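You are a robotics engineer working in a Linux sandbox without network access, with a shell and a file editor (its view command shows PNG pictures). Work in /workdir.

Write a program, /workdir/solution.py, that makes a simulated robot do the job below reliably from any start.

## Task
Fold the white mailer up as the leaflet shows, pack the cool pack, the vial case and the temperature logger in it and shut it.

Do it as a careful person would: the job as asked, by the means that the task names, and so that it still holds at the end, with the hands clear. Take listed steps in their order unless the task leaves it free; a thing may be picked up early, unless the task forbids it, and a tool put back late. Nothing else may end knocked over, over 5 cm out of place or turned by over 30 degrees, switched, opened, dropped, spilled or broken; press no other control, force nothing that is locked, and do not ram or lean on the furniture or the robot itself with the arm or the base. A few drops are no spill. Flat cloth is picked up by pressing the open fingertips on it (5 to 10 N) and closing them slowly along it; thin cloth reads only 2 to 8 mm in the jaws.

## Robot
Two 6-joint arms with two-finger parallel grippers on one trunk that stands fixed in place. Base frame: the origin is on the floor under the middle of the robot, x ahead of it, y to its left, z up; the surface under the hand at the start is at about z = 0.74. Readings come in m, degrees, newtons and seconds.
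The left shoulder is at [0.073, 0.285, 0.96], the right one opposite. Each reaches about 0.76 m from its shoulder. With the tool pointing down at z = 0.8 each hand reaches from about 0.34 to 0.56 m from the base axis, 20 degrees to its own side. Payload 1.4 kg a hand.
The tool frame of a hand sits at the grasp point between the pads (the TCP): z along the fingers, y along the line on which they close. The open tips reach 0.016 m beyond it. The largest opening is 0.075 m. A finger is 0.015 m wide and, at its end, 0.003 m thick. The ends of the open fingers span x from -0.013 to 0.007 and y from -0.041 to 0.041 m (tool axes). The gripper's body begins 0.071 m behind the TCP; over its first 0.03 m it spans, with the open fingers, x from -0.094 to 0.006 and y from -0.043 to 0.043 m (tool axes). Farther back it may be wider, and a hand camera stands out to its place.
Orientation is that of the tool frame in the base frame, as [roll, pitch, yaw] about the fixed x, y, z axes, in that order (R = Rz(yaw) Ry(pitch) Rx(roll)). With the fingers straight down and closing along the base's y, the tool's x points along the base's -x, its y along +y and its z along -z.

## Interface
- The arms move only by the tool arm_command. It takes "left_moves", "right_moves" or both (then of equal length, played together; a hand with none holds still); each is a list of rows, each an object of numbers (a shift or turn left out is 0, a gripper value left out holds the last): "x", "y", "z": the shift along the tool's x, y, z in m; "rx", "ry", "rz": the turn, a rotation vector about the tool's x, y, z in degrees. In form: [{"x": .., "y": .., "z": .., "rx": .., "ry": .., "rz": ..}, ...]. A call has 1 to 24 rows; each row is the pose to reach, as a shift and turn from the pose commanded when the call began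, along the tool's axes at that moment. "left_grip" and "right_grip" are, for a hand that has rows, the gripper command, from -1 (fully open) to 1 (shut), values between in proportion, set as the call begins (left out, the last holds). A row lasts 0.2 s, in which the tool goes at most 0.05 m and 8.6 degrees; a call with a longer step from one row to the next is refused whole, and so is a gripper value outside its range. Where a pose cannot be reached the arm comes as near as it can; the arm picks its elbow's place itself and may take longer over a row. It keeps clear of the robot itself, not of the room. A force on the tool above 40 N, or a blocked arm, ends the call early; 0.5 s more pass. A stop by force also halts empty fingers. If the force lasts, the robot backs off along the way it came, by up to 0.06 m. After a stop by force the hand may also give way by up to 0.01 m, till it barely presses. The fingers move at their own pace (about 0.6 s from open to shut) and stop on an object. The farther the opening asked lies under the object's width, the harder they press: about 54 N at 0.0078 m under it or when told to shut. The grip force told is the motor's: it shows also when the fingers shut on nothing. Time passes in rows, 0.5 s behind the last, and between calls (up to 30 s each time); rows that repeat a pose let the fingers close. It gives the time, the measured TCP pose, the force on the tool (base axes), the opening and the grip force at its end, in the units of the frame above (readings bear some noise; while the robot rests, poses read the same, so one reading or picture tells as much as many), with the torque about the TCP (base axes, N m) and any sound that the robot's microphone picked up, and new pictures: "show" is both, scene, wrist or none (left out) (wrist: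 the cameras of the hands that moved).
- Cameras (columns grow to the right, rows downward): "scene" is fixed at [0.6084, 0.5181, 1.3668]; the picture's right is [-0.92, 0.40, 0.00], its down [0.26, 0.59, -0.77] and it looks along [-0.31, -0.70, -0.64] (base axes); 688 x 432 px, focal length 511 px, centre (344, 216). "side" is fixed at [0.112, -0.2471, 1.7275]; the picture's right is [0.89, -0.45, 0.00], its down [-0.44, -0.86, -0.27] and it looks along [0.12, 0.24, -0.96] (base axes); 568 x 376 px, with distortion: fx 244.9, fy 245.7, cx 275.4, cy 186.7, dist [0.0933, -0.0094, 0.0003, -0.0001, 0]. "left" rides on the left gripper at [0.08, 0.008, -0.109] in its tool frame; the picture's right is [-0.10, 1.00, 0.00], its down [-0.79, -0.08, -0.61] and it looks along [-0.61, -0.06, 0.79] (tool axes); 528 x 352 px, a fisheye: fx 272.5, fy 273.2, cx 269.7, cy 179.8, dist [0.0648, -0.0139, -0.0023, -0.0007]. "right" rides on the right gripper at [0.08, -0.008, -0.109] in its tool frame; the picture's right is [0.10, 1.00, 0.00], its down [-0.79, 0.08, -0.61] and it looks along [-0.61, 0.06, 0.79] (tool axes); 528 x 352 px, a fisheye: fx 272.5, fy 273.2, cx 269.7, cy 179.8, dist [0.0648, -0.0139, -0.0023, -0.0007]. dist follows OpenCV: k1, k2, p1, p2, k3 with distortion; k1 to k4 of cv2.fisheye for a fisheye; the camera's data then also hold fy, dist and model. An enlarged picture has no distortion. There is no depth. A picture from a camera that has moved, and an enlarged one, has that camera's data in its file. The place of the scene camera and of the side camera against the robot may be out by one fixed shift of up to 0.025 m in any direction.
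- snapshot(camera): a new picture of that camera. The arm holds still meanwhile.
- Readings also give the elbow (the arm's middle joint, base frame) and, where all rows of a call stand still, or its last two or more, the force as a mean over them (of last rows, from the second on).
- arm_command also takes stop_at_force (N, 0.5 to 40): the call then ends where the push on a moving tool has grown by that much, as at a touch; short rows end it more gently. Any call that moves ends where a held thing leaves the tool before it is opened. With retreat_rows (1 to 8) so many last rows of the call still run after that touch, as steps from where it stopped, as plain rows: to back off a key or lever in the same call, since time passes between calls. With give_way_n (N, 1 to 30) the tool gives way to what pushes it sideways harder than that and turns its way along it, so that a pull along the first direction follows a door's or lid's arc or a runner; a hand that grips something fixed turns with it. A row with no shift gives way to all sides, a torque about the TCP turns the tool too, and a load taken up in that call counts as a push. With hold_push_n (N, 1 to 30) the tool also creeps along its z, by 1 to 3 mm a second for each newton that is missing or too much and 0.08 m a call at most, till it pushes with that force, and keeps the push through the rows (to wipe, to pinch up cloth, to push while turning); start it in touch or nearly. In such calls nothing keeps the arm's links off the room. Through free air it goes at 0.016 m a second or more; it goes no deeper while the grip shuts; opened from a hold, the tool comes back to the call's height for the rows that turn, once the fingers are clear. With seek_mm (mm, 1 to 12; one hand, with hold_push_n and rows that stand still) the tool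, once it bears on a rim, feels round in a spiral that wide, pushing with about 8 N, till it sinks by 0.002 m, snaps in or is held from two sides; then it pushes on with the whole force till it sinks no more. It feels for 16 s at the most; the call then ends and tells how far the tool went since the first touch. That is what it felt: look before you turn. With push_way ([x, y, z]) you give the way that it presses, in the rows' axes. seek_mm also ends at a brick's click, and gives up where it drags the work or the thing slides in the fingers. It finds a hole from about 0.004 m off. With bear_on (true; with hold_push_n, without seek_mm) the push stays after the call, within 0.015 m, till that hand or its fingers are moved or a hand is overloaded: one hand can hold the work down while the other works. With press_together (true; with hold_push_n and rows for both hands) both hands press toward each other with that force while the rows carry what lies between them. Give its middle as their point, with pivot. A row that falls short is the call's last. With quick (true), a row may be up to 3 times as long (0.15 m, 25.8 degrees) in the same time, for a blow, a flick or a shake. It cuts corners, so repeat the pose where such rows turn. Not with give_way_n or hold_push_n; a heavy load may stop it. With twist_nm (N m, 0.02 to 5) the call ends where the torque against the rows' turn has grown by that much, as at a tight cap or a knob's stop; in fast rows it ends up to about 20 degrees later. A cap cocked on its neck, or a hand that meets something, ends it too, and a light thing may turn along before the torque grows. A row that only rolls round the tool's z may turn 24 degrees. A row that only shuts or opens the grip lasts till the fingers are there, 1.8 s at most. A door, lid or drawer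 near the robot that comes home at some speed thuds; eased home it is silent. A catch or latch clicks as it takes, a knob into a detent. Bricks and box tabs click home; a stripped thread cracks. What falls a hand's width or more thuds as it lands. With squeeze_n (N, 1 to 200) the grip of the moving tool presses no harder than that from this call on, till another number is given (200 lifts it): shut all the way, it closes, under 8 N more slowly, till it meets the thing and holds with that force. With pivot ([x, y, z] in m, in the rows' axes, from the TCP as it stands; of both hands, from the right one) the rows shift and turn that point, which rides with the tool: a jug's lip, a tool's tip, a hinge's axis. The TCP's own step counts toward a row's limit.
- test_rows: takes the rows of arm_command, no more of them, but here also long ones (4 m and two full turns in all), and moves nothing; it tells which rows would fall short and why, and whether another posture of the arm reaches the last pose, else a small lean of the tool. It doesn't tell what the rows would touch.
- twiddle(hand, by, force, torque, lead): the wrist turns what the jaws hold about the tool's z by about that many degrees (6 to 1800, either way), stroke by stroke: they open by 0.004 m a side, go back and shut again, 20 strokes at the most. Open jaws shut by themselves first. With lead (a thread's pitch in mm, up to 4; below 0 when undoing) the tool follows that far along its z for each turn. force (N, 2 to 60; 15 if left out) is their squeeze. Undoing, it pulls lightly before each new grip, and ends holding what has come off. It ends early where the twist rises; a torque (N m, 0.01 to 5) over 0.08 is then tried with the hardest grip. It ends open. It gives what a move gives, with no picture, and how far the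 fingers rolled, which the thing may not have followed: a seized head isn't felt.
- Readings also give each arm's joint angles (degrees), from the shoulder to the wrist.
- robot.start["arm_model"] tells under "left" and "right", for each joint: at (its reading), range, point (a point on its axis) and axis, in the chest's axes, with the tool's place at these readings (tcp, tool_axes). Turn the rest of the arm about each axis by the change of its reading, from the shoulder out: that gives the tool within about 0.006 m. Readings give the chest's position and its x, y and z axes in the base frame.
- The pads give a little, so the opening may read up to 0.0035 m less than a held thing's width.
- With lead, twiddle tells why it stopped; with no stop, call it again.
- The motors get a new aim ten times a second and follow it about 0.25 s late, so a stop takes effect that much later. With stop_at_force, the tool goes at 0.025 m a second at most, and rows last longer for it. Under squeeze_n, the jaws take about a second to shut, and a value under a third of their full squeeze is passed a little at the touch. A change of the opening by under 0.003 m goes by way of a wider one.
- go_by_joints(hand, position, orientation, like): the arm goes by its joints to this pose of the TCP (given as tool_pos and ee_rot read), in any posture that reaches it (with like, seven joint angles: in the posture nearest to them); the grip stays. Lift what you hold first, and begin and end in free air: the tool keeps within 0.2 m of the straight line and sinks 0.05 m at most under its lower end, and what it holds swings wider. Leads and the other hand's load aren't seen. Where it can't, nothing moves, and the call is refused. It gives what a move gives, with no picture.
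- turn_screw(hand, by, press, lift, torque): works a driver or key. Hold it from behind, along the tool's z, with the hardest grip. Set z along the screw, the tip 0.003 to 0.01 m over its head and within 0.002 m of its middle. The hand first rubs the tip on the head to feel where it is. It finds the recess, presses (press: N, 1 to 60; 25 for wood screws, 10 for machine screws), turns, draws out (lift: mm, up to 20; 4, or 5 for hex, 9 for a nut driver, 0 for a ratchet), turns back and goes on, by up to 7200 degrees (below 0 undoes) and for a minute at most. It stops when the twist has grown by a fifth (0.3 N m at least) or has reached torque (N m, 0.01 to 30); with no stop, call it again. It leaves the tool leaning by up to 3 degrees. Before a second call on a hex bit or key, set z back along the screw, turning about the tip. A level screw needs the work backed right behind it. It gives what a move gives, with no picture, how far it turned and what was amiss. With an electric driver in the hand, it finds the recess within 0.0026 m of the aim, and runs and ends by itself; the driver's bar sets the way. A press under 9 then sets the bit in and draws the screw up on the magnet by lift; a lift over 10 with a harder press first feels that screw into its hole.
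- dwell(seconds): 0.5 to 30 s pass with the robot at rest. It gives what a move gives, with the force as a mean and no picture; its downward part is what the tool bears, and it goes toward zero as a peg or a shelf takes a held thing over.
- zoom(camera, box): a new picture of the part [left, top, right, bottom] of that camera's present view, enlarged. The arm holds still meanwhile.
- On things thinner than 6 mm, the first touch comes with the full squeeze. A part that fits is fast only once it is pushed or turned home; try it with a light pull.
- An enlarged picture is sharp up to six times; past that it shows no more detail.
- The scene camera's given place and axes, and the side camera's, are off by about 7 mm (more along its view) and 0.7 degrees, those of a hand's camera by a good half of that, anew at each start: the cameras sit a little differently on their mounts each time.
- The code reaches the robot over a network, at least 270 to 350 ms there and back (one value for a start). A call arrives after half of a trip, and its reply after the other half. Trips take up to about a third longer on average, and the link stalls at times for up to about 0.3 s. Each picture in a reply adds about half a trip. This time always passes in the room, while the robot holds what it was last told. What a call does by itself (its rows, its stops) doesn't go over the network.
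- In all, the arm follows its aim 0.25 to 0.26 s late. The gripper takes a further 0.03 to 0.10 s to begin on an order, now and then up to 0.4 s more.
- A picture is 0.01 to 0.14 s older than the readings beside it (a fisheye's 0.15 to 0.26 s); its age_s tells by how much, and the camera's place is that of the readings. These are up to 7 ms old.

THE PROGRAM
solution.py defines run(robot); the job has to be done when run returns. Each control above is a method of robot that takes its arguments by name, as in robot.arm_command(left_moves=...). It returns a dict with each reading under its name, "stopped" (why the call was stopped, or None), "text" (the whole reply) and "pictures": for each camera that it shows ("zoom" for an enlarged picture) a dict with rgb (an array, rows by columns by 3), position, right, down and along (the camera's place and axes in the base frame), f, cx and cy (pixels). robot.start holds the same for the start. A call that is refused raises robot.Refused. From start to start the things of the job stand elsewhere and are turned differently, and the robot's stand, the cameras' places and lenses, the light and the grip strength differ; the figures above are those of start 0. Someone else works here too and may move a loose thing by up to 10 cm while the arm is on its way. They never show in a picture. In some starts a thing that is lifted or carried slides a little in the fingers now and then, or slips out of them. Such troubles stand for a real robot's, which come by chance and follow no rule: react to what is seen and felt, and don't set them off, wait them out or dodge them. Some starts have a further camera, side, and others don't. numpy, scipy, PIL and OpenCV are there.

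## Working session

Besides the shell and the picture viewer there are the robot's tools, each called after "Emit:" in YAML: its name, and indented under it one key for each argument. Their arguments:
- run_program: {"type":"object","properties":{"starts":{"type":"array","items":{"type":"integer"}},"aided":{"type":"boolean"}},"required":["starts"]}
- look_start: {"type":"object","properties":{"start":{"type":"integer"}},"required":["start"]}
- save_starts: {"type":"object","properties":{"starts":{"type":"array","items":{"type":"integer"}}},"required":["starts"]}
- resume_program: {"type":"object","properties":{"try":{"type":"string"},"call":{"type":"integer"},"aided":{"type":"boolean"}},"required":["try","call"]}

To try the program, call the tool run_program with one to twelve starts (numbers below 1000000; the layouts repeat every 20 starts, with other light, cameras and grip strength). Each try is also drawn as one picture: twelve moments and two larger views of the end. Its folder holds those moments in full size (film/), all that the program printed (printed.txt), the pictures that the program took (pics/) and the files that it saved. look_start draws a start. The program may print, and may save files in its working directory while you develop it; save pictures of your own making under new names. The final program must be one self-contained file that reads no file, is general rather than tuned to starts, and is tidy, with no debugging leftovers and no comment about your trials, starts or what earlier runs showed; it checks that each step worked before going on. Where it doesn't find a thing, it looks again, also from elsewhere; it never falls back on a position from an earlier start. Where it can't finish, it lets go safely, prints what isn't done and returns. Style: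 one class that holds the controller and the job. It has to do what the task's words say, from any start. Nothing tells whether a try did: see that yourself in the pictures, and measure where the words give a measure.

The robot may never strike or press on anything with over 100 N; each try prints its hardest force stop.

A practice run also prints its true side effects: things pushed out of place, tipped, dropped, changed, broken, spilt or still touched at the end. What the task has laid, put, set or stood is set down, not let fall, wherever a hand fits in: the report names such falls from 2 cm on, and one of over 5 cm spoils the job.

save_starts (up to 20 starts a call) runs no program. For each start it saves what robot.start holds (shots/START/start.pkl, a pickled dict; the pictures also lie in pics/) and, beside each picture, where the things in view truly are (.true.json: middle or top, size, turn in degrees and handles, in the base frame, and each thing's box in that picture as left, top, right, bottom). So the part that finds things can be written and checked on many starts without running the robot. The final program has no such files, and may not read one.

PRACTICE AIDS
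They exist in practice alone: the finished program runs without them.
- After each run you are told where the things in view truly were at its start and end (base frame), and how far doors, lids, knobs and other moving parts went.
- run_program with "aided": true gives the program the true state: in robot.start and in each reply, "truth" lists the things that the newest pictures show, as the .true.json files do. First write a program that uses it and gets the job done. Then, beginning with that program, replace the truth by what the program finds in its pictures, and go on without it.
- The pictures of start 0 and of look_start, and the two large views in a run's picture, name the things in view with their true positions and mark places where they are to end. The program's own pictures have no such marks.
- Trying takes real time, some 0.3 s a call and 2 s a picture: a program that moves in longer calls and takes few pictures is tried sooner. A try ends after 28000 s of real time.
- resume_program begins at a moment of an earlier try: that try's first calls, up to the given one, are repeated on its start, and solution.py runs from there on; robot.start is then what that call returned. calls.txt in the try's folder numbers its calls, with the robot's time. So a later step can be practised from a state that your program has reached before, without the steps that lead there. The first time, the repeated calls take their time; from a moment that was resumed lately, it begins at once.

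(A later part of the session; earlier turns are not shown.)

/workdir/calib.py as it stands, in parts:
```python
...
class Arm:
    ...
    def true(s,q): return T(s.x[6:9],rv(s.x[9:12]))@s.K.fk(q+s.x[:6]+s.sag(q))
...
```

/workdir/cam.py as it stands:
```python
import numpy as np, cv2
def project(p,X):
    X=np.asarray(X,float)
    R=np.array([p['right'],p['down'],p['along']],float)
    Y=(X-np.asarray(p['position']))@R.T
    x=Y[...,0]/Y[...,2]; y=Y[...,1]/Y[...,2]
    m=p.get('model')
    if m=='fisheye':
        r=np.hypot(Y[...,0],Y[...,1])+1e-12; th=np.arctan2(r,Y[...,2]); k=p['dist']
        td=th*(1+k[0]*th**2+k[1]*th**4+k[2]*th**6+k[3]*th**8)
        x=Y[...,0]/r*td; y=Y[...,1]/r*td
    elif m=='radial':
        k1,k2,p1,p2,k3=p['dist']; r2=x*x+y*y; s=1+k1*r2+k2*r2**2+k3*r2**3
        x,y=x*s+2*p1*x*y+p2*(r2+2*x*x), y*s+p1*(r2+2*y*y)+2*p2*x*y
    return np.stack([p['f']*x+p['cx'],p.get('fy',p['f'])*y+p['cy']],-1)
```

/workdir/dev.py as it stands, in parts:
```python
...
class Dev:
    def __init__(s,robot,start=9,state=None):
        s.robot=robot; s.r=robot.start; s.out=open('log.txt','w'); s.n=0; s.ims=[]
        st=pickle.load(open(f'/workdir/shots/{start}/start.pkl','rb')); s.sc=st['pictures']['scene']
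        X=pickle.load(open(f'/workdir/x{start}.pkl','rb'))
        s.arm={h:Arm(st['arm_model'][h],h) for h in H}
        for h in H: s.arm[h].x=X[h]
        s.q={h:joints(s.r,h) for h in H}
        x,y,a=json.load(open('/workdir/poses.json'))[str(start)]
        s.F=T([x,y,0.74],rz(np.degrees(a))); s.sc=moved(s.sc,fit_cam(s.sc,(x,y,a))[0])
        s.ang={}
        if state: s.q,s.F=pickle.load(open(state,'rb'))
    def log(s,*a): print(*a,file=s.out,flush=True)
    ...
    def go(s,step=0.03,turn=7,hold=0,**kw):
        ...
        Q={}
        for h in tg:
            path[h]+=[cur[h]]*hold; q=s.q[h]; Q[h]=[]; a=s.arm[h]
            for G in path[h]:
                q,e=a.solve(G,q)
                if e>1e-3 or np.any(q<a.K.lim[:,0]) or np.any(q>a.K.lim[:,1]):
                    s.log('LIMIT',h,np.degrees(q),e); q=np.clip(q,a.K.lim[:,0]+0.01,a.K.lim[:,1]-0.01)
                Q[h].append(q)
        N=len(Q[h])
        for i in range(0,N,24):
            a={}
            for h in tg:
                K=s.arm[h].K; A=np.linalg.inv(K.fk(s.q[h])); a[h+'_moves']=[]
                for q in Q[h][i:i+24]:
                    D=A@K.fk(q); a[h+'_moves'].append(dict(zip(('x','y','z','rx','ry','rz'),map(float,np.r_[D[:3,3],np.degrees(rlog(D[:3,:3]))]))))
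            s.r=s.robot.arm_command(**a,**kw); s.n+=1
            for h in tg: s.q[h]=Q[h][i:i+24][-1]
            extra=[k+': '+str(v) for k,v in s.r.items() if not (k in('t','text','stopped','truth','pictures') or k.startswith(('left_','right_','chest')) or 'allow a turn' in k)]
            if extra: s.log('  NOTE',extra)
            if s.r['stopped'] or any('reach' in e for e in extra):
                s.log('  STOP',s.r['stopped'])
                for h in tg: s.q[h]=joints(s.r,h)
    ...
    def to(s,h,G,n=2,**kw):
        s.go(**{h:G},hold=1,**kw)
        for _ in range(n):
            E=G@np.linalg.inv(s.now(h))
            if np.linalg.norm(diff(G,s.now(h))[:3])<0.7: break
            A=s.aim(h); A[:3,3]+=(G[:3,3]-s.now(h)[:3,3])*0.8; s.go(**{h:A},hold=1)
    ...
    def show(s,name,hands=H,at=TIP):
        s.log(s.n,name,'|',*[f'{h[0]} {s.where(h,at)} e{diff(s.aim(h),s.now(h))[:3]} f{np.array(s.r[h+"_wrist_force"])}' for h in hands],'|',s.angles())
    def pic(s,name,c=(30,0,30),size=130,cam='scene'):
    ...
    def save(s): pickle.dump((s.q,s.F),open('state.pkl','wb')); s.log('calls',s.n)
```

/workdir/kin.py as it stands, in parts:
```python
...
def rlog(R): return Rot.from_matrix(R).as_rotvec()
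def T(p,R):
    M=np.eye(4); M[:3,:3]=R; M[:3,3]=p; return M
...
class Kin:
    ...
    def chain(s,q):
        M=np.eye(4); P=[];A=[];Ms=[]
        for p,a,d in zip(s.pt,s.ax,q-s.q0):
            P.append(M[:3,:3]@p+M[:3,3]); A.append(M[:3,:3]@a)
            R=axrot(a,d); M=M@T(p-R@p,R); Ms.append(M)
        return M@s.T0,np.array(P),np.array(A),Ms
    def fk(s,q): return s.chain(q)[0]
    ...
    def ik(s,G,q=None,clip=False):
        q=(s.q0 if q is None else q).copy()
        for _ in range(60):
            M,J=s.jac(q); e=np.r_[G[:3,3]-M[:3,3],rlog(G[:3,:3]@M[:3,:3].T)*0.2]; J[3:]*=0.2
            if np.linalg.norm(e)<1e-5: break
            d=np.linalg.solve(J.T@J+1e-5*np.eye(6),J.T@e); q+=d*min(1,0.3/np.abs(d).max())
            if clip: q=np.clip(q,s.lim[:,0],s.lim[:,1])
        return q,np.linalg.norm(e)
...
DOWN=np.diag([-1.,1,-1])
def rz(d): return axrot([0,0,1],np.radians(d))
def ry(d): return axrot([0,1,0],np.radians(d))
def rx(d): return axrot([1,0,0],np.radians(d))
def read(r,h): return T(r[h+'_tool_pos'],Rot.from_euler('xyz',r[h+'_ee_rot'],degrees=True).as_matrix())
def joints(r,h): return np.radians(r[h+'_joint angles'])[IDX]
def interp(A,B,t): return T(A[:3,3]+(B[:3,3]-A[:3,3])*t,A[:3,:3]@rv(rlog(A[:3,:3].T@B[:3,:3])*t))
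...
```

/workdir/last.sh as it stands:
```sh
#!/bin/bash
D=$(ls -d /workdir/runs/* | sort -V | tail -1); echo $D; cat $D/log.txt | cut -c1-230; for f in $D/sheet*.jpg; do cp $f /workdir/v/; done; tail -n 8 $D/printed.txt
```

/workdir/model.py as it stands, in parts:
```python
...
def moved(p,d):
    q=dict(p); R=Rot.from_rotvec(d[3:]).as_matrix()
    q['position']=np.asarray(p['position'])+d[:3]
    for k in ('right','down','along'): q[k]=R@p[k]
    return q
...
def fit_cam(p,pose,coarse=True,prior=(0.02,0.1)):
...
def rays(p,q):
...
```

View /workdir/v/sheet0.jpg

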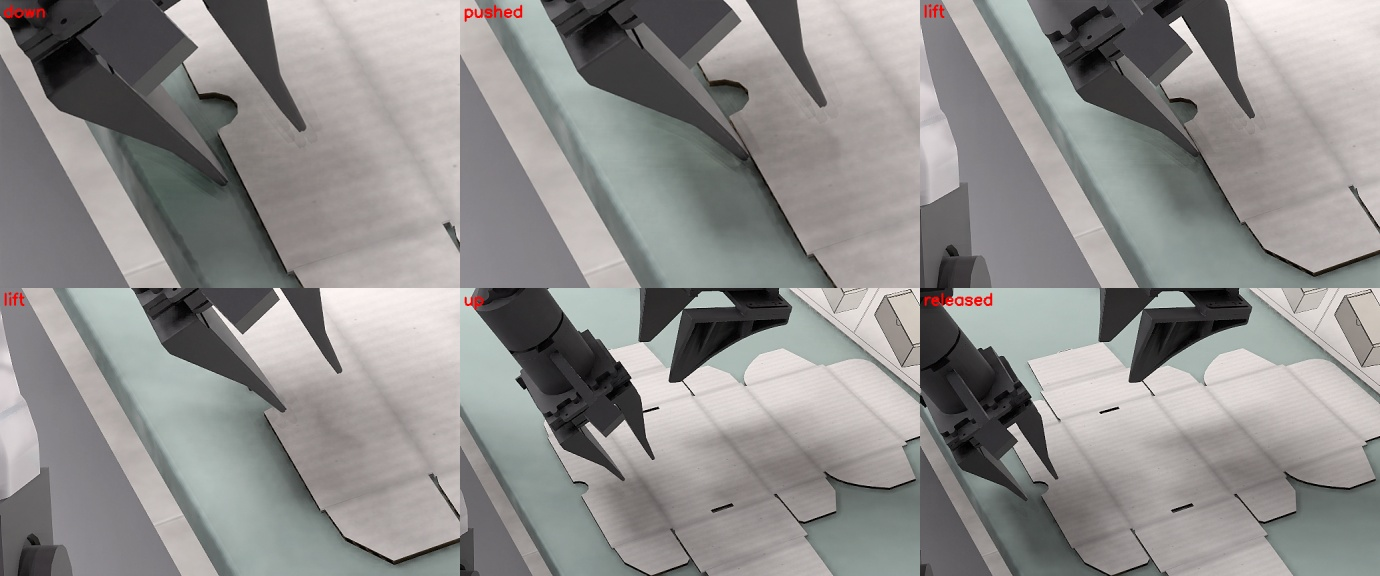

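```bash
cd /workdir
cat > body.py <<'E'
import numpy as np
from kin import *
def seg(a,b,r,n): return np.c_[np.linspace(a,b,n),np.full(n,r)]
def finger_pts(w,fine=True):
    P=[]
    for d in ([0,4,9,15,21,28,36,44,52,60,68,76,83] if fine else [0,15,28,44,58,70,83]):
        th=np.interp(d,[0,28,68],[3,7,24]); x0=np.interp(d,[0,50,60,70],[-8,-53,-70,-95]); x1=np.interp(d,[0,30],[5,7])
        for x in np.linspace(x0,x1,max(2,int((x1-x0)/(9 if fine else 16))+2)):
            for s in (-1,1):
                P.append([x,s*(w/2+th),16-d]); P.append([x,s*w/2,16-d])
    return np.array(P)/1000
def hand_spheres(h,w):
    F=finger_pts(w,False); S=[np.c_[F,np.zeros(len(F))]]
    for x in (-0.082,-0.044,-0.006): S.append(seg([x,-0.034,-0.080],[x,0.034,-0.080],0.013,5))
    S.append(seg([-0.044,0,-0.11],[-0.044,0,-0.17],0.032,4))
    S.append(seg([-0.08,0,-0.11],[-0.08,0,-0.115],0.02,1))
    y=0.008 if h=='left' else -0.008
    S.append(seg([-0.02,0,-0.135],[0.085,y,-0.122],0.008,8)); S.append([[0.089,y,-0.121,0.022]])
    return np.vstack(S)
def arm_spheres(K,q,h,w):
    M,P,A,Ms=K.chain(q); S=hand_spheres(h,w); S[:,:3]=S[:,:3]@M[:3,:3].T+M[:3,3]
    c=M[:3,:3]@[-0.0433,0,-0.1668]+M[:3,3]
    up=np.cross(A[2],P[3]-P[2]); up/=np.linalg.norm(up); up*=np.sign(up[2])
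    L=[seg(P[1],P[2],0.042,8),seg(P[2]+up*0.055,P[3],0.036,9),seg(P[3]-A[3]*0.02,P[3]+A[3]*0.02,0.038,2),seg(P[3],c,0.033,3),seg(c,c+(P[4]-c)/np.linalg.norm(P[4]-c)*0.06,0.033,3)]
    return np.vstack([S]+L)
def gap(A,B):
    return (np.linalg.norm(A[:,None,:3]-B[None,:,:3],axis=2)-A[:,None,3]-B[None,:,3]).min()
E
cat > t7.py <<'E'
import pickle
from body import *
from model import *
from calib import *
out=pickle.load(open('runs/005_start9/out.pkl','rb'))
st=pickle.load(open('shots/9/start.pkl','rb')); X=pickle.load(open('x9.pkl','rb'))
ims=[]
for i in (8,16):
    st=pickle.load(open(f'shots/{i}/start.pkl','rb')); import json; P=json.load(open('poses.json'))
    p=st['pictures']['scene']; p=moved(p,fit_cam(p,P[str(i)])[0])
    im=cv2.resize(np.clip((p['rgb'][:,:,::-1]/255.)**0.55*255,0,255).astype(np.uint8),None,fx=1.6,fy=1.6)
    for h in ('left','right'):
        S=arm_spheres(Kin(st['arm_model'][h]),joints(st,h),h,75)
        for s,q in zip(S,project(p,S[:,:3])):
            cv2.circle(im,tuple((q*1.6).astype(int)),max(1,int(s[3]*1.6*p['f']/((s[:3]-p['position'])@p['along']))),(0,255,0),1)
    ims.append(im[:520,300:])
cv2.imwrite('v/a.png',np.vstack(ims))
E
python3 t7.py
cat > solution.py <<'E'
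import sys; sys.path.insert(0,'/workdir')
from dev import *
from body import *
def run(robot):
    d=Dev(robot); rng=np.random.default_rng(0); out=[]
    def rand(h,sg,p):
        while 1:
            R=rx(rng.uniform(-40,15)*sg)@ry(rng.uniform(-30,10))@rz(rng.uniform(-150,60)*sg)@DOWN
            G=T(p,R); a=d.arm[h]; q,e=a.K.ik(G,d.q[h])
            if e<1e-4 and np.all(q>a.K.lim[:,0]+0.15) and np.all(q<a.K.lim[:,1]-0.15): return G,q
    for k in range(5):
        d.go(right=T([0.35,-0.3,0.9],DOWN))
        G,q=rand('left',1,[0.38,0.03,0.85]); d.go(left=G,left_grip=[1,-1][k%2],right_grip=[1,-1][k%2])
        SL=arm_spheres(d.arm['left'].K,d.q['left'],'left',[0,75][k%2]); K=d.arm['right'].K
        n=0
        while n<14:
            G,q=rand('right',-1,[0.38+rng.uniform(-.1,.1),rng.uniform(-.15,0.0),0.85+rng.uniform(-.05,.05)])
            g=gap(SL,arm_spheres(K,q,'right',[0,75][k%2]))
            if not -0.01<g<0.04: continue
            G0=G.copy(); G0[1,3]-=0.15; q0,e=K.ik(G0,q)
            A=np.linalg.inv(K.fk(d.q['right'])); rows=[]
            for M in (G0,G):
                D=A@M; rows.append(dict(zip(('x','y','z','rx','ry','rz'),map(float,np.r_[D[:3,3],np.degrees(rlog(D[:3,:3]))]))))
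            t=robot.test_rows(right_moves=rows)['text']; n+=1
            if 'joint' in t: continue
            SR=arm_spheres(K,q,'right',[0,75][k%2])
            Dm=np.linalg.norm(SL[:,None,:3]-SR[None,:,:3],axis=2)-SL[:,None,3]-SR[None,:,3]; i,j=np.unravel_index(Dm.argmin(),Dm.shape)
            out.append((round(g*1000),int(i-len(SL)),int(j-len(SR)),t[t.find('short by'):][:18] if 'short' in t else 'ok'))
    for o in sorted(out): d.log(*o)
E
```

```text
(no output)
```

View /workdir/v/a.png

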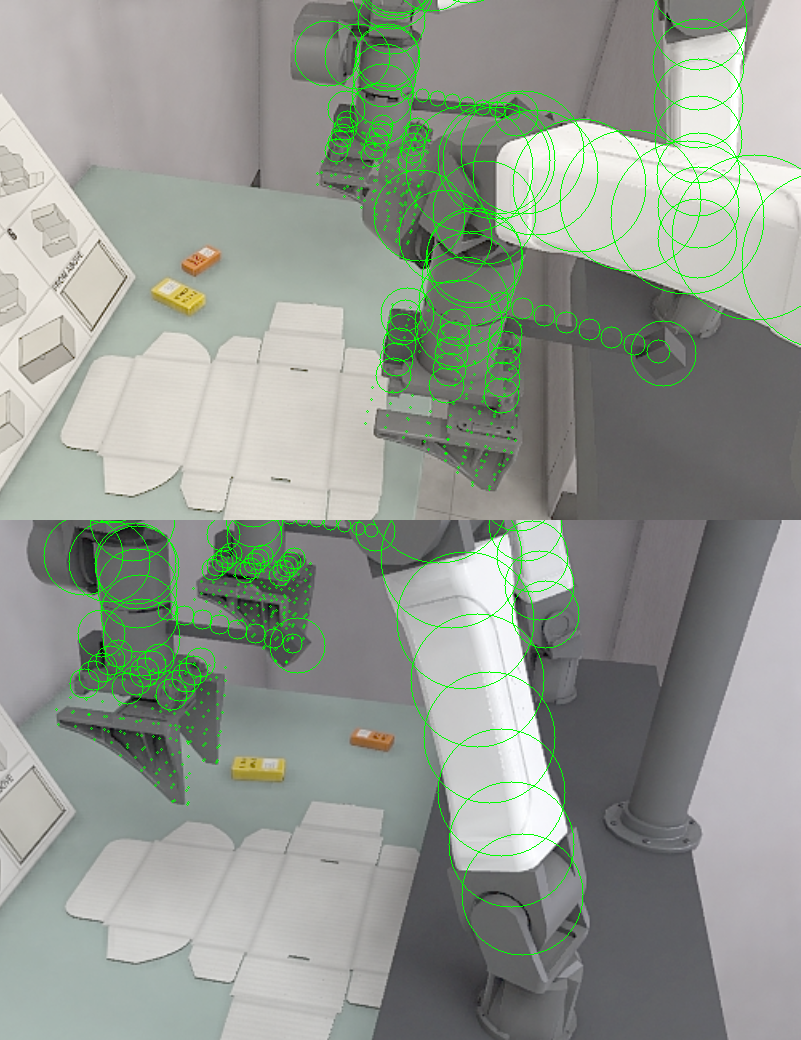

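Emit:
run_program:
  starts: [9]
  aided: true

```text
start 9: the program ran to its end; ended at 53 s after 80 calls; force stops 0; side effects: none; picture: runs/008_start9/film.png
truly, at the start (base frame, m): white mailer middle [0.355, 0.002, 0.741], turned -94.0 degrees; cool pack middle [0.512, 0.362, 0.748], turned 169.0 degrees; white mailer inside top [0.359, 0.002, 0.743], turned -94.0 degrees; vial case middle [0.294, -0.297, 0.749], turned 171.0 degrees; temperature logger middle [0.497, -0.34, 0.748], turned 153.0 degrees; white mailer left front ear middle [0.284, 0.12, 0.741], turned to -0.0 degrees (shut 90.0, open 0.0); white mailer left outer wall middle [0.364, 0.125, 0.741], turned to -0.0 degrees (shut 90.0, open 0.0); white mailer left wall top middle [0.367, 0.157, 0.741], turned to -0.0 degrees (shut 90.0, open 0.0); white mailer left inner wall middle [0.369, 0.189, 0.741], turned to -0.0 degrees (shut 90.0, open 0.0); white mailer front wall middle [0.275, 0.008, 0.741], turned to 0.0 degrees (shut 90.0, open 0.0); white mailer right wall top middle [0.344, -0.153, 0.741], turned to -0.0 degrees (shut 90.0, open 0.0); white mailer right inner wall middle [0.342, -0.185, 0.741], turned to -0.0 degrees (shut 90.0, open 0.0); white mailer right outer wall middle [0.346, -0.121, 0.741], turned to -0.0 degrees (shut 90.0, open 0.0); white mailer right front ear middle [0.268, -0.104, 0.741], turned to -0.0 degrees (shut 90.0, open 0.0); white mailer left back ear middle [0.443, 0.108, 0.741], turned to 0.0 degrees (shut 90.0, open 0.0); white mailer right back ear middle [0.427, -0.116, 0.741], turned to 0.0 degrees (shut 90.0, open 0.0)
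truly, at the end (base frame, m): white mailer middle [0.355, 0.002, 0.741], turned -94.0 degrees; cool pack middle [0.512, 0.362, 0.748], turned 169.0 degrees; white mailer inside top [0.359, 0.002, 0.743], turned -94.0 degrees; vial case middle [0.294, -0.297, 0.749], turned 171.0 degrees; temperature logger middle [0.497, -0.34, 0.748], turned 153.0 degrees; white mailer back wall middle [0.436, -0.004, 0.741], turned to -0.0 degrees (shut 90.0, open 0.0); white mailer left outer wall middle [0.364, 0.125, 0.741], turned to -0.0 degrees (shut 90.0, open 0.0); white mailer left back ear middle [0.443, 0.108, 0.741], turned to 0.0 degrees (shut 90.0, open 0.0); white mailer front wall middle [0.275, 0.008, 0.741], turned to 0.0 degrees (shut 90.0, open 0.0); white mailer left wall top middle [0.367, 0.157, 0.741], turned to -0.0 degrees (shut 90.0, open 0.0); white mailer left front ear middle [0.284, 0.12, 0.741], turned to -0.0 degrees (shut 90.0, open 0.0); white mailer lid middle [0.515, -0.01, 0.741], turned to -0.0 degrees (shut 90.0, open 0.0); white mailer right back ear middle [0.427, -0.116, 0.741], turned to 0.0 degrees (shut 90.0, open 0.0); white mailer right outer wall middle [0.346, -0.121, 0.741], turned to -0.0 degrees (shut 90.0, open 0.0); white mailer left lid wing middle [0.523, 0.093, 0.741], turned to 0.0 degrees (shut 90.0, open 0.0); white mailer left inner wall middle [0.369, 0.189, 0.741], turned to -0.0 degrees (shut 90.0, open 0.0)
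truly, parts that move: white mailer left front ear turns from 90 (shut) to 0 (open) degrees: -0 at the start, -0 to -0 on the way, -0 at the end; white mailer left outer wall turns from 90 (shut) to 0 (open) degrees: -0 at the start, -0 to -0 on the way, -0 at the end; white mailer left wall top turns from 90 (shut) to 0 (open) degrees: -0 at the start, -0 to -0 on the way, -0 at the end; white mailer left inner wall turns from 90 (shut) to 0 (open) degrees: -0 at the start, -0 to -0 on the way, -0 at the end; white mailer front wall turns from 90 (shut) to 0 (open) degrees: 0 at the start, 0 to 0 on the way, 0 at the end; white mailer right wall top turns from 90 (shut) to 0 (open) degrees: -0 at the start, -0 to -0 on the way, -0 at the end; white mailer right inner wall turns from 90 (shut) to 0 (open) degrees: -0 at the start, -0 to -0 on the way, -0 at the end; white mailer right outer wall turns from 90 (shut) to 0 (open) degrees: -0 at the start, -0 to -0 on the way, -0 at the end
```

```bash
/workdir/last.sh 2>&1 | paste - - -
```

```text
/workdir/runs/008_start9	-9 -134 -45 short by 0.011 m a	-9 -129 -54 ok
-9 -114 -50 ok	-8 -58 -49 ok	-8 -52 -50 ok
-8 -40 -50 ok	-8 -1 -7 short by 0.055 m a	-6 -142 -50 ok
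-6 -26 -37 ok	-6 -1 -50 short by 0.016 m a	-4 -84 -40 short by 0.011 m a
-4 -54 -38 short by 0.015 m a	-3 -50 -40 short by 0.012 m a	-3 -1 -4 short by 0.006 m a
-2 -35 -53 ok	-2 -26 -140 ok	-2 -26 -40 ok
-1 -43 -26 ok	1 -54 -116 ok	1 -52 -40 ok
1 -8 -1 short by 0.011 m a	1 -1 -26 ok	2 -89 -187 ok
2 -74 -78 ok	3 -138 -86 ok	3 -74 -115 ok
4 -181 -115 ok	4 -35 -26 ok	5 -158 -118 ok
6 -197 -96 ok	6 -78 -85 short by 0.012 m a	6 -49 -54 ok
7 -26 -117 ok	8 -198 -192 ok	8 -90 -116 ok
10 -90 -160 ok	10 -85 -50 ok	10 -54 -1 ok
10 -1 -26 ok	11 -194 -120 ok	13 -198 -120 ok
13 -44 -50 ok	15 -26 -50 ok	16 -106 -83 ok
17 -58 -139 ok	17 -44 -54 ok	18 -50 -40 ok
19 -58 -159 ok	19 -35 -26 ok	20 -66 -114 ok
21 -44 -49 ok	21 -8 -1 ok	23 -50 -35 ok
23 -40 -50 ok	24 -26 -26 ok	27 -146 -26 ok
28 -26 -26 ok	29 -49 -50 ok	29 -1 -40 ok
31 -1 -1 ok	32 -26 -40 ok	33 -52 -50 ok
33 -1 -50 ok	34 -166 -118 ok	35 -26 -50 ok
37 -26 -26 ok	40 -54 -45 ok	cp: cannot stat '/workdir/runs/008_start9/sheet*.jpg': No such file or directory
```

```bash
cd /workdir
python3 - <<'E'
s=open('dev.py').read()
s=s.replace("from calib import *","from calib import *\nimport body")
s=s.replace("        N=len(Q[h])\n","""        N=len(Q[h])
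        for k in H:
            if k+'_grip' in kw: s.w[k]=(1-kw[k+'_grip'])*37.5
        g=min(body.gap(*[body.arm_spheres(s.arm[k].K,Q[k][i] if k in Q else s.q[k],k,s.w[k]) for k in H]) for i in range(N))
        if g<0.008: s.log('GAP',round(g*1000))
""")
s=s.replace("        s.ang={}\n","        s.ang={}; s.w={h:s.r[h+'_gripper_width']*1000 for h in H}\n")
open('dev.py','w').write(s)
s=open('solution.py').read()
E
cat > solution.py <<'E'
import sys; sys.path.insert(0,'/workdir')
from dev import *
def run(robot):
    d=Dev(robot)
    RL=ry(-15)@DOWN
    t=np.radians(25)
    RR=ori([np.sin(t),0,-np.cos(t)],[0,-1,0])
    s=-np.sign(RR[0,1]); at=np.array([-1,s*15,16])
    d.go(right=d.P([-120,-160,120],RR,at),right_grip=1-2*30/75)
    d.go(left=d.P([90,-10,120],RL),left_grip=-1)
    d.to('left',d.P([90,-10,12],RL)); d.show('above')
    d.go(left=d.P([90,-10,-10],RL),hold=2); d.show('press',['left'])
    d.go(right=d.P([-120,-130,20],RR,at))
    d.to('right',d.P([-116,-30,8],RR,at)); d.show('above',['right'],at)
    for w in (0,):
        d.go(right=d.P([-116,-30,w],RR,at),hold=2); d.show('down %d'%w,['right'],at)
    for u in (-108,-100,-92,-85):
        d.go(right=d.P([u,-30,0],RR,at),hold=1); d.show('push %d'%u,['right'],at)
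    d.pic('pushed',(-110,-30,10),50)
    for u,w in ((-85,3),(-85,7),(-85,12),(-85,18),(-85,24),(-80,30),(-70,32),(-60,32),(-52,32)):
        d.go(right=d.P([u,-30,w],RR,at),hold=1); d.show('lift %d %d'%(u,w),['right'],at)
        if w in (12,30): d.pic('lift',(-110,-30,10),70)
    d.pic('up')
    d.go(right=d.P([-110,-30,32],RR,at),hold=1); d.show('release',['right'],at)
    d.pic('released')
    d.save()
E
```

```text
(no output)
```

Emit:
run_program:
  starts: [9]
  aided: true

```text
start 9: the program ran to its end; ended at 40 s after 30 calls; force stops 0; side effects: sm box back is still touched; picture: runs/009_start9/film.png
truly, at the start (base frame, m): white mailer middle [0.355, 0.002, 0.741], turned -94.0 degrees; cool pack middle [0.512, 0.362, 0.748], turned 169.0 degrees; white mailer inside top [0.359, 0.002, 0.743], turned -94.0 degrees; vial case middle [0.294, -0.297, 0.749], turned 171.0 degrees; temperature logger middle [0.497, -0.34, 0.748], turned 153.0 degrees; white mailer left front ear middle [0.284, 0.12, 0.741], turned to -0.0 degrees (shut 90.0, open 0.0); white mailer left outer wall middle [0.364, 0.125, 0.741], turned to -0.0 degrees (shut 90.0, open 0.0); white mailer left wall top middle [0.367, 0.157, 0.741], turned to -0.0 degrees (shut 90.0, open 0.0); white mailer left inner wall middle [0.369, 0.189, 0.741], turned to -0.0 degrees (shut 90.0, open 0.0); white mailer front wall middle [0.275, 0.008, 0.741], turned to 0.0 degrees (shut 90.0, open 0.0); white mailer right wall top middle [0.344, -0.153, 0.741], turned to -0.0 degrees (shut 90.0, open 0.0); white mailer right inner wall middle [0.342, -0.185, 0.741], turned to -0.0 degrees (shut 90.0, open 0.0); white mailer right outer wall middle [0.346, -0.121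, 0.741], turned to -0.0 degrees (shut 90.0, open 0.0); white mailer right front ear middle [0.268, -0.104, 0.741], turned to -0.0 degrees (shut 90.0, open 0.0); white mailer left back ear middle [0.443, 0.108, 0.741], turned to 0.0 degrees (shut 90.0, open 0.0); white mailer right back ear middle [0.427, -0.116, 0.741], turned to 0.0 degrees (shut 90.0, open 0.0)
truly, at the end (base frame, m): white mailer middle [0.359, 0.002, 0.742], turned -94.0 degrees; cool pack middle [0.512, 0.362, 0.748], turned 169.0 degrees; white mailer inside top [0.363, 0.001, 0.743], turned -94.0 degrees; vial case middle [0.294, -0.297, 0.749], turned 171.0 degrees; temperature logger middle [0.497, -0.34, 0.748], turned 153.0 degrees; white mailer back wall middle [0.44, -0.005, 0.741], turned to 0.0 degrees (shut 90.0, open 0.0); white mailer front wall middle [0.279, 0.008, 0.742], turned to -0.0 degrees (shut 90.0, open 0.0); white mailer lid middle [0.519, -0.011, 0.741], turned to 0.0 degrees (shut 90.0, open 0.0); white mailer right front ear middle [0.271, -0.104, 0.742], turned to 0.0 degrees (shut 90.0, open 0.0); white mailer right back ear middle [0.43, -0.117, 0.742], turned to 0.0 degrees (shut 90.0, open 0.0); white mailer right lid wing middle [0.511, -0.114, 0.742], turned to 0.0 degrees (shut 90.0, open 0.0); white mailer left back ear middle [0.447, 0.108, 0.742], turned to 0.1 degrees (shut 90.0, open 0.0); white mailer left lid wing middle [0.527, 0.092, 0.742], turned to 0.0 degrees (shut 90.0, open 0.0); white mailer right outer wall middle [0.35, -0.121, 0.742], turned to 0.0 degrees (shut 90.0, open 0.0); white mailer tuck flap middle [0.595, -0.017, 0.742], turned to -0.0 degrees (shut 90.0, open 0.0); white mailer left front ear middle [0.289, 0.12, 0.742],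 turned to 0.0 degrees (shut 90.0, open 0.0)
truly, parts that move: white mailer left front ear turns from 90 (shut) to 0 (open) degrees: -0 at the start, -0 to -0 on the way, 0 at the end; white mailer left outer wall turns from 90 (shut) to 0 (open) degrees: -0 at the start, -0 to -0 on the way, 0 at the end; white mailer left wall top turns from 90 (shut) to 0 (open) degrees: -0 at the start, -0 to -0 on the way, -0 at the end; white mailer left inner wall turns from 90 (shut) to 0 (open) degrees: -0 at the start, -0 to -0 on the way, -0 at the end; white mailer front wall turns from 90 (shut) to 0 (open) degrees: 0 at the start, -0.3 to 0 on the way, -0 at the end; white mailer right wall top turns from 90 (shut) to 0 (open) degrees: -0 at the start, -0 to -0 on the way, -0 at the end; white mailer right inner wall turns from 90 (shut) to 0 (open) degrees: -0 at the start, -0 to -0 on the way, -0 at the end; white mailer right outer wall turns from 90 (shut) to 0 (open) degrees: -0 at the start, -0 to -0 on the way, 0 at the end
```

```bash
/workdir/last.sh
```

```text
/workdir/runs/009_start9
5 above | l [88.8 -9.9 10.6] e[-2.1  0.   1.2] f[-1.8  0.8  0.4] r [-107.5 -159.9  126.6] e[-1.   0.2  0.3] f[0.6 0.8 0.6] | pos=[0, 0, 1, 0, 0]
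6 press | l [ 89.8 -10.1   4.6] e[-0.2 -0.1 14.7] f[-0.8  0.   6.6] | pos=[0, 0, 2, 0, 0]
  NOTE ["right hand out of reach, approached as far as the arm can: row 4 (row 4: the arm would meet the robot's body; short by 0.026 m and 0.0 degrees)"]
  STOP None
  NOTE ["right hand out of reach, approached as far as the arm can: row 1 (row 1: the arm would meet the robot's body; short by 0.025 m and 0.0 degrees)"]
  STOP None
  NOTE ["right hand out of reach, approached as far as the arm can: row 1 (row 1: the arm would meet the robot's body; short by 0.028 m and 0.0 degrees)"]
  STOP None
  NOTE ["right hand out of reach, approached as far as the arm can: row 1 (row 1: the arm would meet the robot's body; short by 0.028 m and 0.0 degrees)"]
  STOP None
10 above | r [-121.1 -132.5   42. ] e[0. 0. 0.] f[-0.6 -1.8  0.1] | pos=[0, 0, 1, 0, 0]
  NOTE ["right hand out of reach, approached as far as the arm can: row 1 (row 1: the arm would meet the robot's body; short by 0.027 m and 0.0 degrees)"]
  STOP None
11 down 0 | r [-120.7 -132.5   42.4] e[0. 0. 0.] f[-0.4 -0.5 -0.2] | pos=[0, 0, 1, 0, 0]
12 push -108 | r [-108.1  -38.2    4.8] e[-0.8 -7.5  4.8] f[-0.2 -3.4  3. ] | pos=[0, 0, 2, 0, 0]
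13 push -100 | r [-105.3  -38.8    4.8] e[-5.9 -7.5  4.8] f[-3.6 -2.3  4. ] | pos=[0, 0, 2, 0, 0]
14 push -92 | r [-98.6 -35.    5.2] e[-6.6 -3.9  5.1] f[-3.2 -1.8  4.2] | pos=[1, 0, 2, 0, 0]
15 push -85 | r [-92.2 -32.2   5.1] e[-7.  -1.2  5. ] f[-0.8  0.4  1.2] | pos=[2, 0, 1, 0, 0]
16 PIC pushed pos=[2, 0, 2, 0, 0]
17 lift -85 3 | r [-90.5 -30.8   4.9] e[-5.3 -0.1  1.9] f[-1.5 -1.2  1.5] | pos=[2, 0, 2, 0, 0]
18 lift -85 7 | r [-88.3 -30.    6.1] e[-3.1  0.4 -1. ] f[-0.8 -0.4  0. ] | pos=[2, 0, 2, 0, 0]
19 lift -85 12 | r [-87.6 -29.8   8.1] e[-2.4  0.5 -4. ] f[ 0.7  0.5 -1.3] | pos=[2, 0, 2, 0, 0]
20 PIC lift pos=[2, 0, 2, 0, 0]
21 lift -85 18 | r [-87.2 -28.8  14.9] e[-2.   1.5 -3.1] f[-0.4 -0.6 -0.3] | pos=[2, 0, 2, 0, 0]
22 lift -85 24 | r [-87.2 -28.6  21.5] e[-2.   1.6 -2.5] f[ 0.  -0.2 -1.3] | pos=[2, 0, 2, 0, 0]
23 lift -80 30 | r [-82.  -27.9  28. ] e[-1.8  2.3 -2. ] f[ 0.  -0.7  0.5] | pos=[2, 0, 2, 0, 0]
24 PIC lift pos=[2, 0, 2, 0, 0]
GAP 0
25 lift -70 32 | r [-71.  -27.2  32.1] e[-0.8  2.9  0.1] f[-0.4  0.1  0. ] | pos=[2, 0, 2, 0, 0]
GAP -11
26 lift -60 32 | r [-61.6 -27.2  34.2] e[-1.4  3.   2.3] f[-1.7 -0.6 -0.9] | pos=[2, 0, 2, 0, 0]
GAP -18
27 lift -52 32 | r [-60.  -28.7  34. ] e[-7.7  2.1  1.9] f[-2.6  0.7 -0.4] | pos=[4, 0, 2, 0, 0]
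28 PIC up pos=[4, 0, 2, 0, 0]
29 release | r [-109.3  -27.7   30.8] e[ 0.9  2.3 -1.2] f[-0.5  1.7 -1. ] | pos=[4, 0, 2, 0, 0]
30 PIC released pos=[4, 0, 2, 0, 0]
calls 30
```

View /workdir/v/sheet0.jpg

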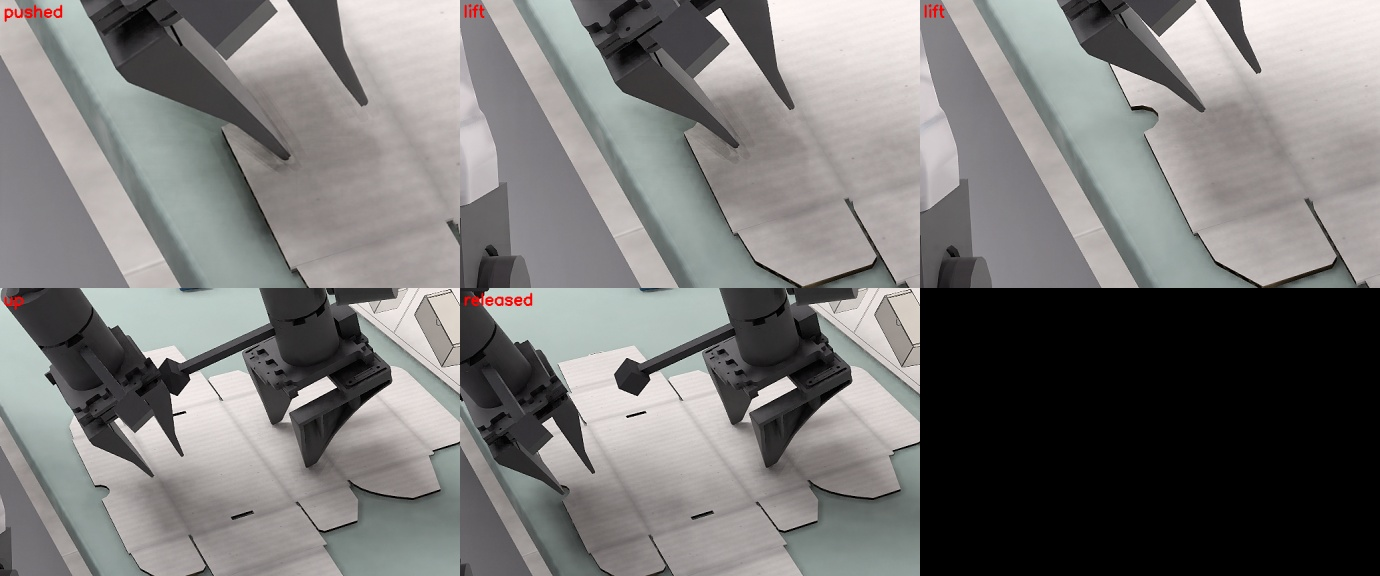

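```bash
cd /workdir; cat > t8.py <<'E'
import pickle,json
from model import *
P=json.load(open('poses.json'))
def tri(obs):
    A=[];b=[]
    for i,q in obs:
        p=pickle.load(open(f'shots/{i}/start.pkl','rb'))['pictures']['scene']; p=moved(p,fit_cam(p,P[str(i)])[0])
        v=rays(p,q)@np.array([p['right'],p['down'],p['along']]); N=np.eye(3)-np.outer(v,v); A.append(N); b.append(N@p['position'])
    x,r=np.linalg.lstsq(np.vstack(A),np.concatenate(b),rcond=None)[:2]; return x.round(3),np.sqrt(r).round(4)
print(tri([(14,(510,336)),(16,(409,372)),(6,(425,353))]))
print(tri([(14,(503,363)),(16,(405,417)),(6,(423,373))]))
print(tri([(14,(638,261)),(16,(648,371)),(6,(603,397))]))
E
python3 t8.py
cat > solution.py <<'E'
import sys; sys.path.insert(0,'/workdir')
from dev import *
from body import *
def run(robot):
    d=Dev(robot); rng=np.random.default_rng(0); out=[]
    d.go(left=T([0.35,0.4,0.95],DOWN),right=T([0.38,-0.1,0.85],DOWN),right_grip=1)
    K=d.arm['right'].K; n=0
    while n<150:
        R=rx(rng.uniform(-20,40))@ry(rng.uniform(-60,10))@rz(rng.uniform(-60,150))@DOWN
        G=T([rng.uniform(0.17,0.33),rng.uniform(-0.3,0.1),rng.uniform(0.755,0.85)],R); q,e=K.ik(G,d.q['right'])
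        if e>1e-4 or np.any(q<K.lim[:,0]+0.1) or np.any(q>K.lim[:,1]-0.1): continue
        S=arm_spheres(K,q,'right',0); S=S[np.r_[0:len(S)-25,len(S)-12:len(S)]]
        D=np.linalg.norm(np.maximum(0,np.maximum([-0.14,-0.42,0.81]-S[:,:3],S[:,:3]-[0.13,0.42,0.87])),axis=1)-S[:,3]
        if not -0.02<D.min()<0.05: continue
        G0=G.copy(); G0[0,3]+=0.12
        A=np.linalg.inv(K.fk(d.q['right'])); rows=[]
        for M in (G0,G):
            E=A@M; rows.append(dict(zip(('x','y','z','rx','ry','rz'),map(float,np.r_[E[:3,3],np.degrees(rlog(E[:3,:3]))]))))
        t=robot.test_rows(right_moves=rows)['text']; n+=1
        out.append((q,t))
    pickle.dump(out,open('out.pkl','wb'))
E
```

```text
(array([0.162, 0.431, 0.857]), array([0.0086]))
(array([0.162, 0.434, 0.802]), array([0.0054]))
(array([-0.062,  0.426,  0.895]), array([0.0402]))
```

Emit:
run_program:
  starts: [9]
  aided: true

```text
start 9: the program ran to its end; ended at 63 s after 151 calls; force stops 0; side effects: none; picture: runs/010_start9/film.png
truly, at the start (base frame, m): white mailer middle [0.355, 0.002, 0.741], turned -94.0 degrees; cool pack middle [0.512, 0.362, 0.748], turned 169.0 degrees; white mailer inside top [0.359, 0.002, 0.743], turned -94.0 degrees; vial case middle [0.294, -0.297, 0.749], turned 171.0 degrees; temperature logger middle [0.497, -0.34, 0.748], turned 153.0 degrees; white mailer left front ear middle [0.284, 0.12, 0.741], turned to -0.0 degrees (shut 90.0, open 0.0); white mailer left outer wall middle [0.364, 0.125, 0.741], turned to -0.0 degrees (shut 90.0, open 0.0); white mailer left wall top middle [0.367, 0.157, 0.741], turned to -0.0 degrees (shut 90.0, open 0.0); white mailer left inner wall middle [0.369, 0.189, 0.741], turned to -0.0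 degrees (shut 90.0, open 0.0); white mailer front wall middle [0.275, 0.008, 0.741], turned to 0.0 degrees (shut 90.0, open 0.0); white mailer right wall top middle [0.344, -0.153, 0.741], turned to -0.0 degrees (shut 90.0, open 0.0); white mailer right inner wall middle [0.342, -0.185, 0.741], turned to -0.0 degrees (shut 90.0, open 0.0); white mailer right outer wall middle [0.346, -0.121, 0.741], turned to -0.0 degrees (shut 90.0, open 0.0); white mailer right front ear middle [0.268, -0.104, 0.741], turned to -0.0 degrees (shut 90.0, open 0.0); white mailer left back ear middle [0.443, 0.108, 0.741], turned to 0.0 degrees (shut 90.0, open 0.0); white mailer right back ear middle [0.427, -0.116, 0.741], turned to 0.0 degrees (shut 90.0, open 0.0)
truly, at the end (base frame, m): white mailer middle [0.355, 0.002, 0.741], turned -94.0 degrees; cool pack middle [0.512, 0.362, 0.748], turned 169.0 degrees; white mailer inside top [0.359, 0.002, 0.743], turned -94.0 degrees; vial case middle [0.294, -0.297, 0.749], turned 171.0 degrees; temperature logger middle [0.497, -0.34, 0.748], turned 153.0 degrees; white mailer right outer wall middle [0.346, -0.121, 0.741], turned to -0.0 degrees (shut 90.0, open 0.0); white mailer right back ear middle [0.427, -0.116, 0.741], turned to 0.0 degrees (shut 90.0, open 0.0); white mailer right wall top middle [0.344, -0.153, 0.741], turned to -0.0 degrees (shut 90.0, open 0.0); white mailer right inner wall middle [0.342, -0.185, 0.741], turned to -0.0 degrees (shut 90.0, open 0.0); white mailer back wall middle [0.436, -0.004, 0.741], turned to -0.0 degrees (shut 90.0, open 0.0); white mailer right front ear middle [0.268, -0.104, 0.741], turned to -0.0 degrees (shut 90.0, open 0.0); white mailer right lid wing middle [0.508, -0.113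, 0.741], turned to 0.0 degrees (shut 90.0, open 0.0); white mailer front wall middle [0.275, 0.008, 0.741], turned to 0.0 degrees (shut 90.0, open 0.0); white mailer lid middle [0.515, -0.01, 0.741], turned to -0.0 degrees (shut 90.0, open 0.0); white mailer left back ear middle [0.443, 0.108, 0.741], turned to 0.0 degrees (shut 90.0, open 0.0); red plug middle [0.34, 0.54, 0.747], turned -90.0 degrees
truly, parts that move: white mailer left front ear turns from 90 (shut) to 0 (open) degrees: -0 at the start, -0 to -0 on the way, -0 at the end; white mailer left outer wall turns from 90 (shut) to 0 (open) degrees: -0 at the start, -0 to -0 on the way, -0 at the end; white mailer left wall top turns from 90 (shut) to 0 (open) degrees: -0 at the start, -0 to -0 on the way, -0 at the end; white mailer left inner wall turns from 90 (shut) to 0 (open) degrees: -0 at the start, -0 to -0 on the way, -0 at the end; white mailer front wall turns from 90 (shut) to 0 (open) degrees: 0 at the start, 0 to 0 on the way, 0 at the end; white mailer right wall top turns from 90 (shut) to 0 (open) degrees: -0 at the start, -0 to -0 on the way, -0 at the end; white mailer right inner wall turns from 90 (shut) to 0 (open) degrees: -0 at the start, -0 to -0 on the way, -0 at the end; white mailer right outer wall turns from 90 (shut) to 0 (open) degrees: -0 at the start, -0 to -0 on the way, -0 at the end
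```

```bash
cd /workdir; cat > t9.py <<'E'
import pickle,glob
from body import *
st=pickle.load(open('shots/9/start.pkl','rb')); K=Kin(st['arm_model']['right'])
out=[o for o in pickle.load(open('runs/010_start9/out.pkl','rb')) if 'joint' not in o[1]]
SS=[arm_spheres(K,q,'right',0) for q,t in out]; SS=[S[np.r_[0:len(S)-25,len(S)-12:len(S)]] for S in SS]
bad=np.array(['short' in t for q,t in out]); print(len(out),bad.sum())
res=[]
for x1 in np.arange(0.1,0.18,0.005):
  for z0 in np.arange(0.76,0.86,0.01):
    for z1 in np.arange(0.84,0.92,0.01):
        g=np.array([(np.linalg.norm(np.maximum(0,np.maximum([-0.14,-0.42,z0]-S[:,:3],S[:,:3]-[x1,0.42,z1])),axis=1)-S[:,3]).min() for S in SS])
        res.append((min(((g<m)!=bad).sum() for m in (0.002,0.006,0.01)),round(x1,3),round(z0,2),round(z1,2),g))
res.sort(key=lambda r:r[0])
for r in res[:6]: print(r[:4],np.sort(r[4][bad])[-6:].round(3),np.sort(r[4][~bad])[:6].round(3))
E
python3 t9.py
```

```text
148 76
(np.int64(6), np.float64(0.145), np.float64(0.79), np.float64(0.85)) [0.009 0.009 0.009 0.01  0.014 0.037] [0.006 0.008 0.01  0.01  0.011 0.012]
(np.int64(6), np.float64(0.145), np.float64(0.8), np.float64(0.85)) [0.009 0.009 0.009 0.01  0.014 0.037] [0.006 0.008 0.01  0.01  0.011 0.012]
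(np.int64(7), np.float64(0.145), np.float64(0.76), np.float64(0.85)) [0.009 0.009 0.009 0.01  0.014 0.037] [0.    0.006 0.008 0.01  0.01  0.011]
(np.int64(7), np.float64(0.145), np.float64(0.77), np.float64(0.85)) [0.009 0.009 0.009 0.01  0.014 0.037] [0.003 0.006 0.008 0.01  0.01  0.011]
(np.int64(7), np.float64(0.145), np.float64(0.78), np.float64(0.85)) [0.009 0.009 0.009 0.01  0.014 0.037] [0.006 0.008 0.01  0.01  0.01  0.011]
(np.int64(7), np.float64(0.145), np.float64(0.81), np.float64(0.85)) [0.009 0.009 0.01  0.011 0.014 0.037] [0.006 0.008 0.01  0.01  0.011 0.012]
```

```bash
cd /workdir
cat >> body.py <<'E'
def platform_gap(S):
    S=S[np.r_[0:len(S)-25,len(S)-12:len(S)]]
    return (np.linalg.norm(np.maximum(0,np.maximum([-0.14,-0.43,0.80]-S[:,:3],S[:,:3]-[0.15,0.43,0.855])),axis=1)-S[:,3]).min()
E
python3 - <<'E'
s=open('dev.py').read()
s=s.replace("        if g<0.008: s.log('GAP',round(g*1000))\n","""        if g<0.008: s.log('GAP',round(g*1000))
        g=min(body.platform_gap(body.arm_spheres(s.arm[k].K,q,k,s.w[k])) for k in Q for q in Q[k])
        if g<0.008: s.log('PLATFORM',round(g*1000))
""")
open('dev.py','w').write(s)
E
cat > solution.py <<'E'
import sys; sys.path.insert(0,'/workdir')
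from dev import *
def run(robot):
    d=Dev(robot)
    RL=ry(-15)@DOWN
    t=np.radians(20)
    RR=ori([np.sin(t),0,-np.cos(t)],[0,-1,0])
    s=-np.sign(RR[0,1]); at=np.array([-1,s*15,16])
    d.go(right=d.P([-110,-130,120],RR,at),right_grip=1-2*30/75)
    d.go(left=d.P([150,-10,120],RL),left_grip=-1)
    d.to('left',d.P([150,-10,12],RL)); d.show('above')
    d.go(left=d.P([150,-10,-10],RL),hold=2); d.show('press',['left'])
    d.go(right=d.P([-110,-30,50],RR,at))
    d.to('right',d.P([-116,-30,8],RR,at)); d.show('above',['right'],at)
    for w in (0,):
        d.go(right=d.P([-116,-30,w],RR,at),hold=2); d.show('down %d'%w,['right'],at)
    for u in (-108,-100,-92,-85):
        d.go(right=d.P([u,-30,0],RR,at),hold=1); d.show('push %d'%u,['right'],at)
    d.pic('pushed',(-110,-30,10),50)
    for u,w in ((-85,3),(-85,7),(-85,12),(-85,18),(-85,24),(-80,30),(-70,32),(-60,32),(-52,32)):
        d.go(right=d.P([u,-30,w],RR,at),hold=1); d.show('lift %d %d'%(u,w),['right'],at)
        if w in (12,30): d.pic('lift',(-110,-30,10),70)
    d.pic('up')
    d.go(right=d.P([-110,-30,32],RR,at),hold=1); d.show('release',['right'],at)
    d.pic('released')
    d.save()
E
```

```text
(no output)
```

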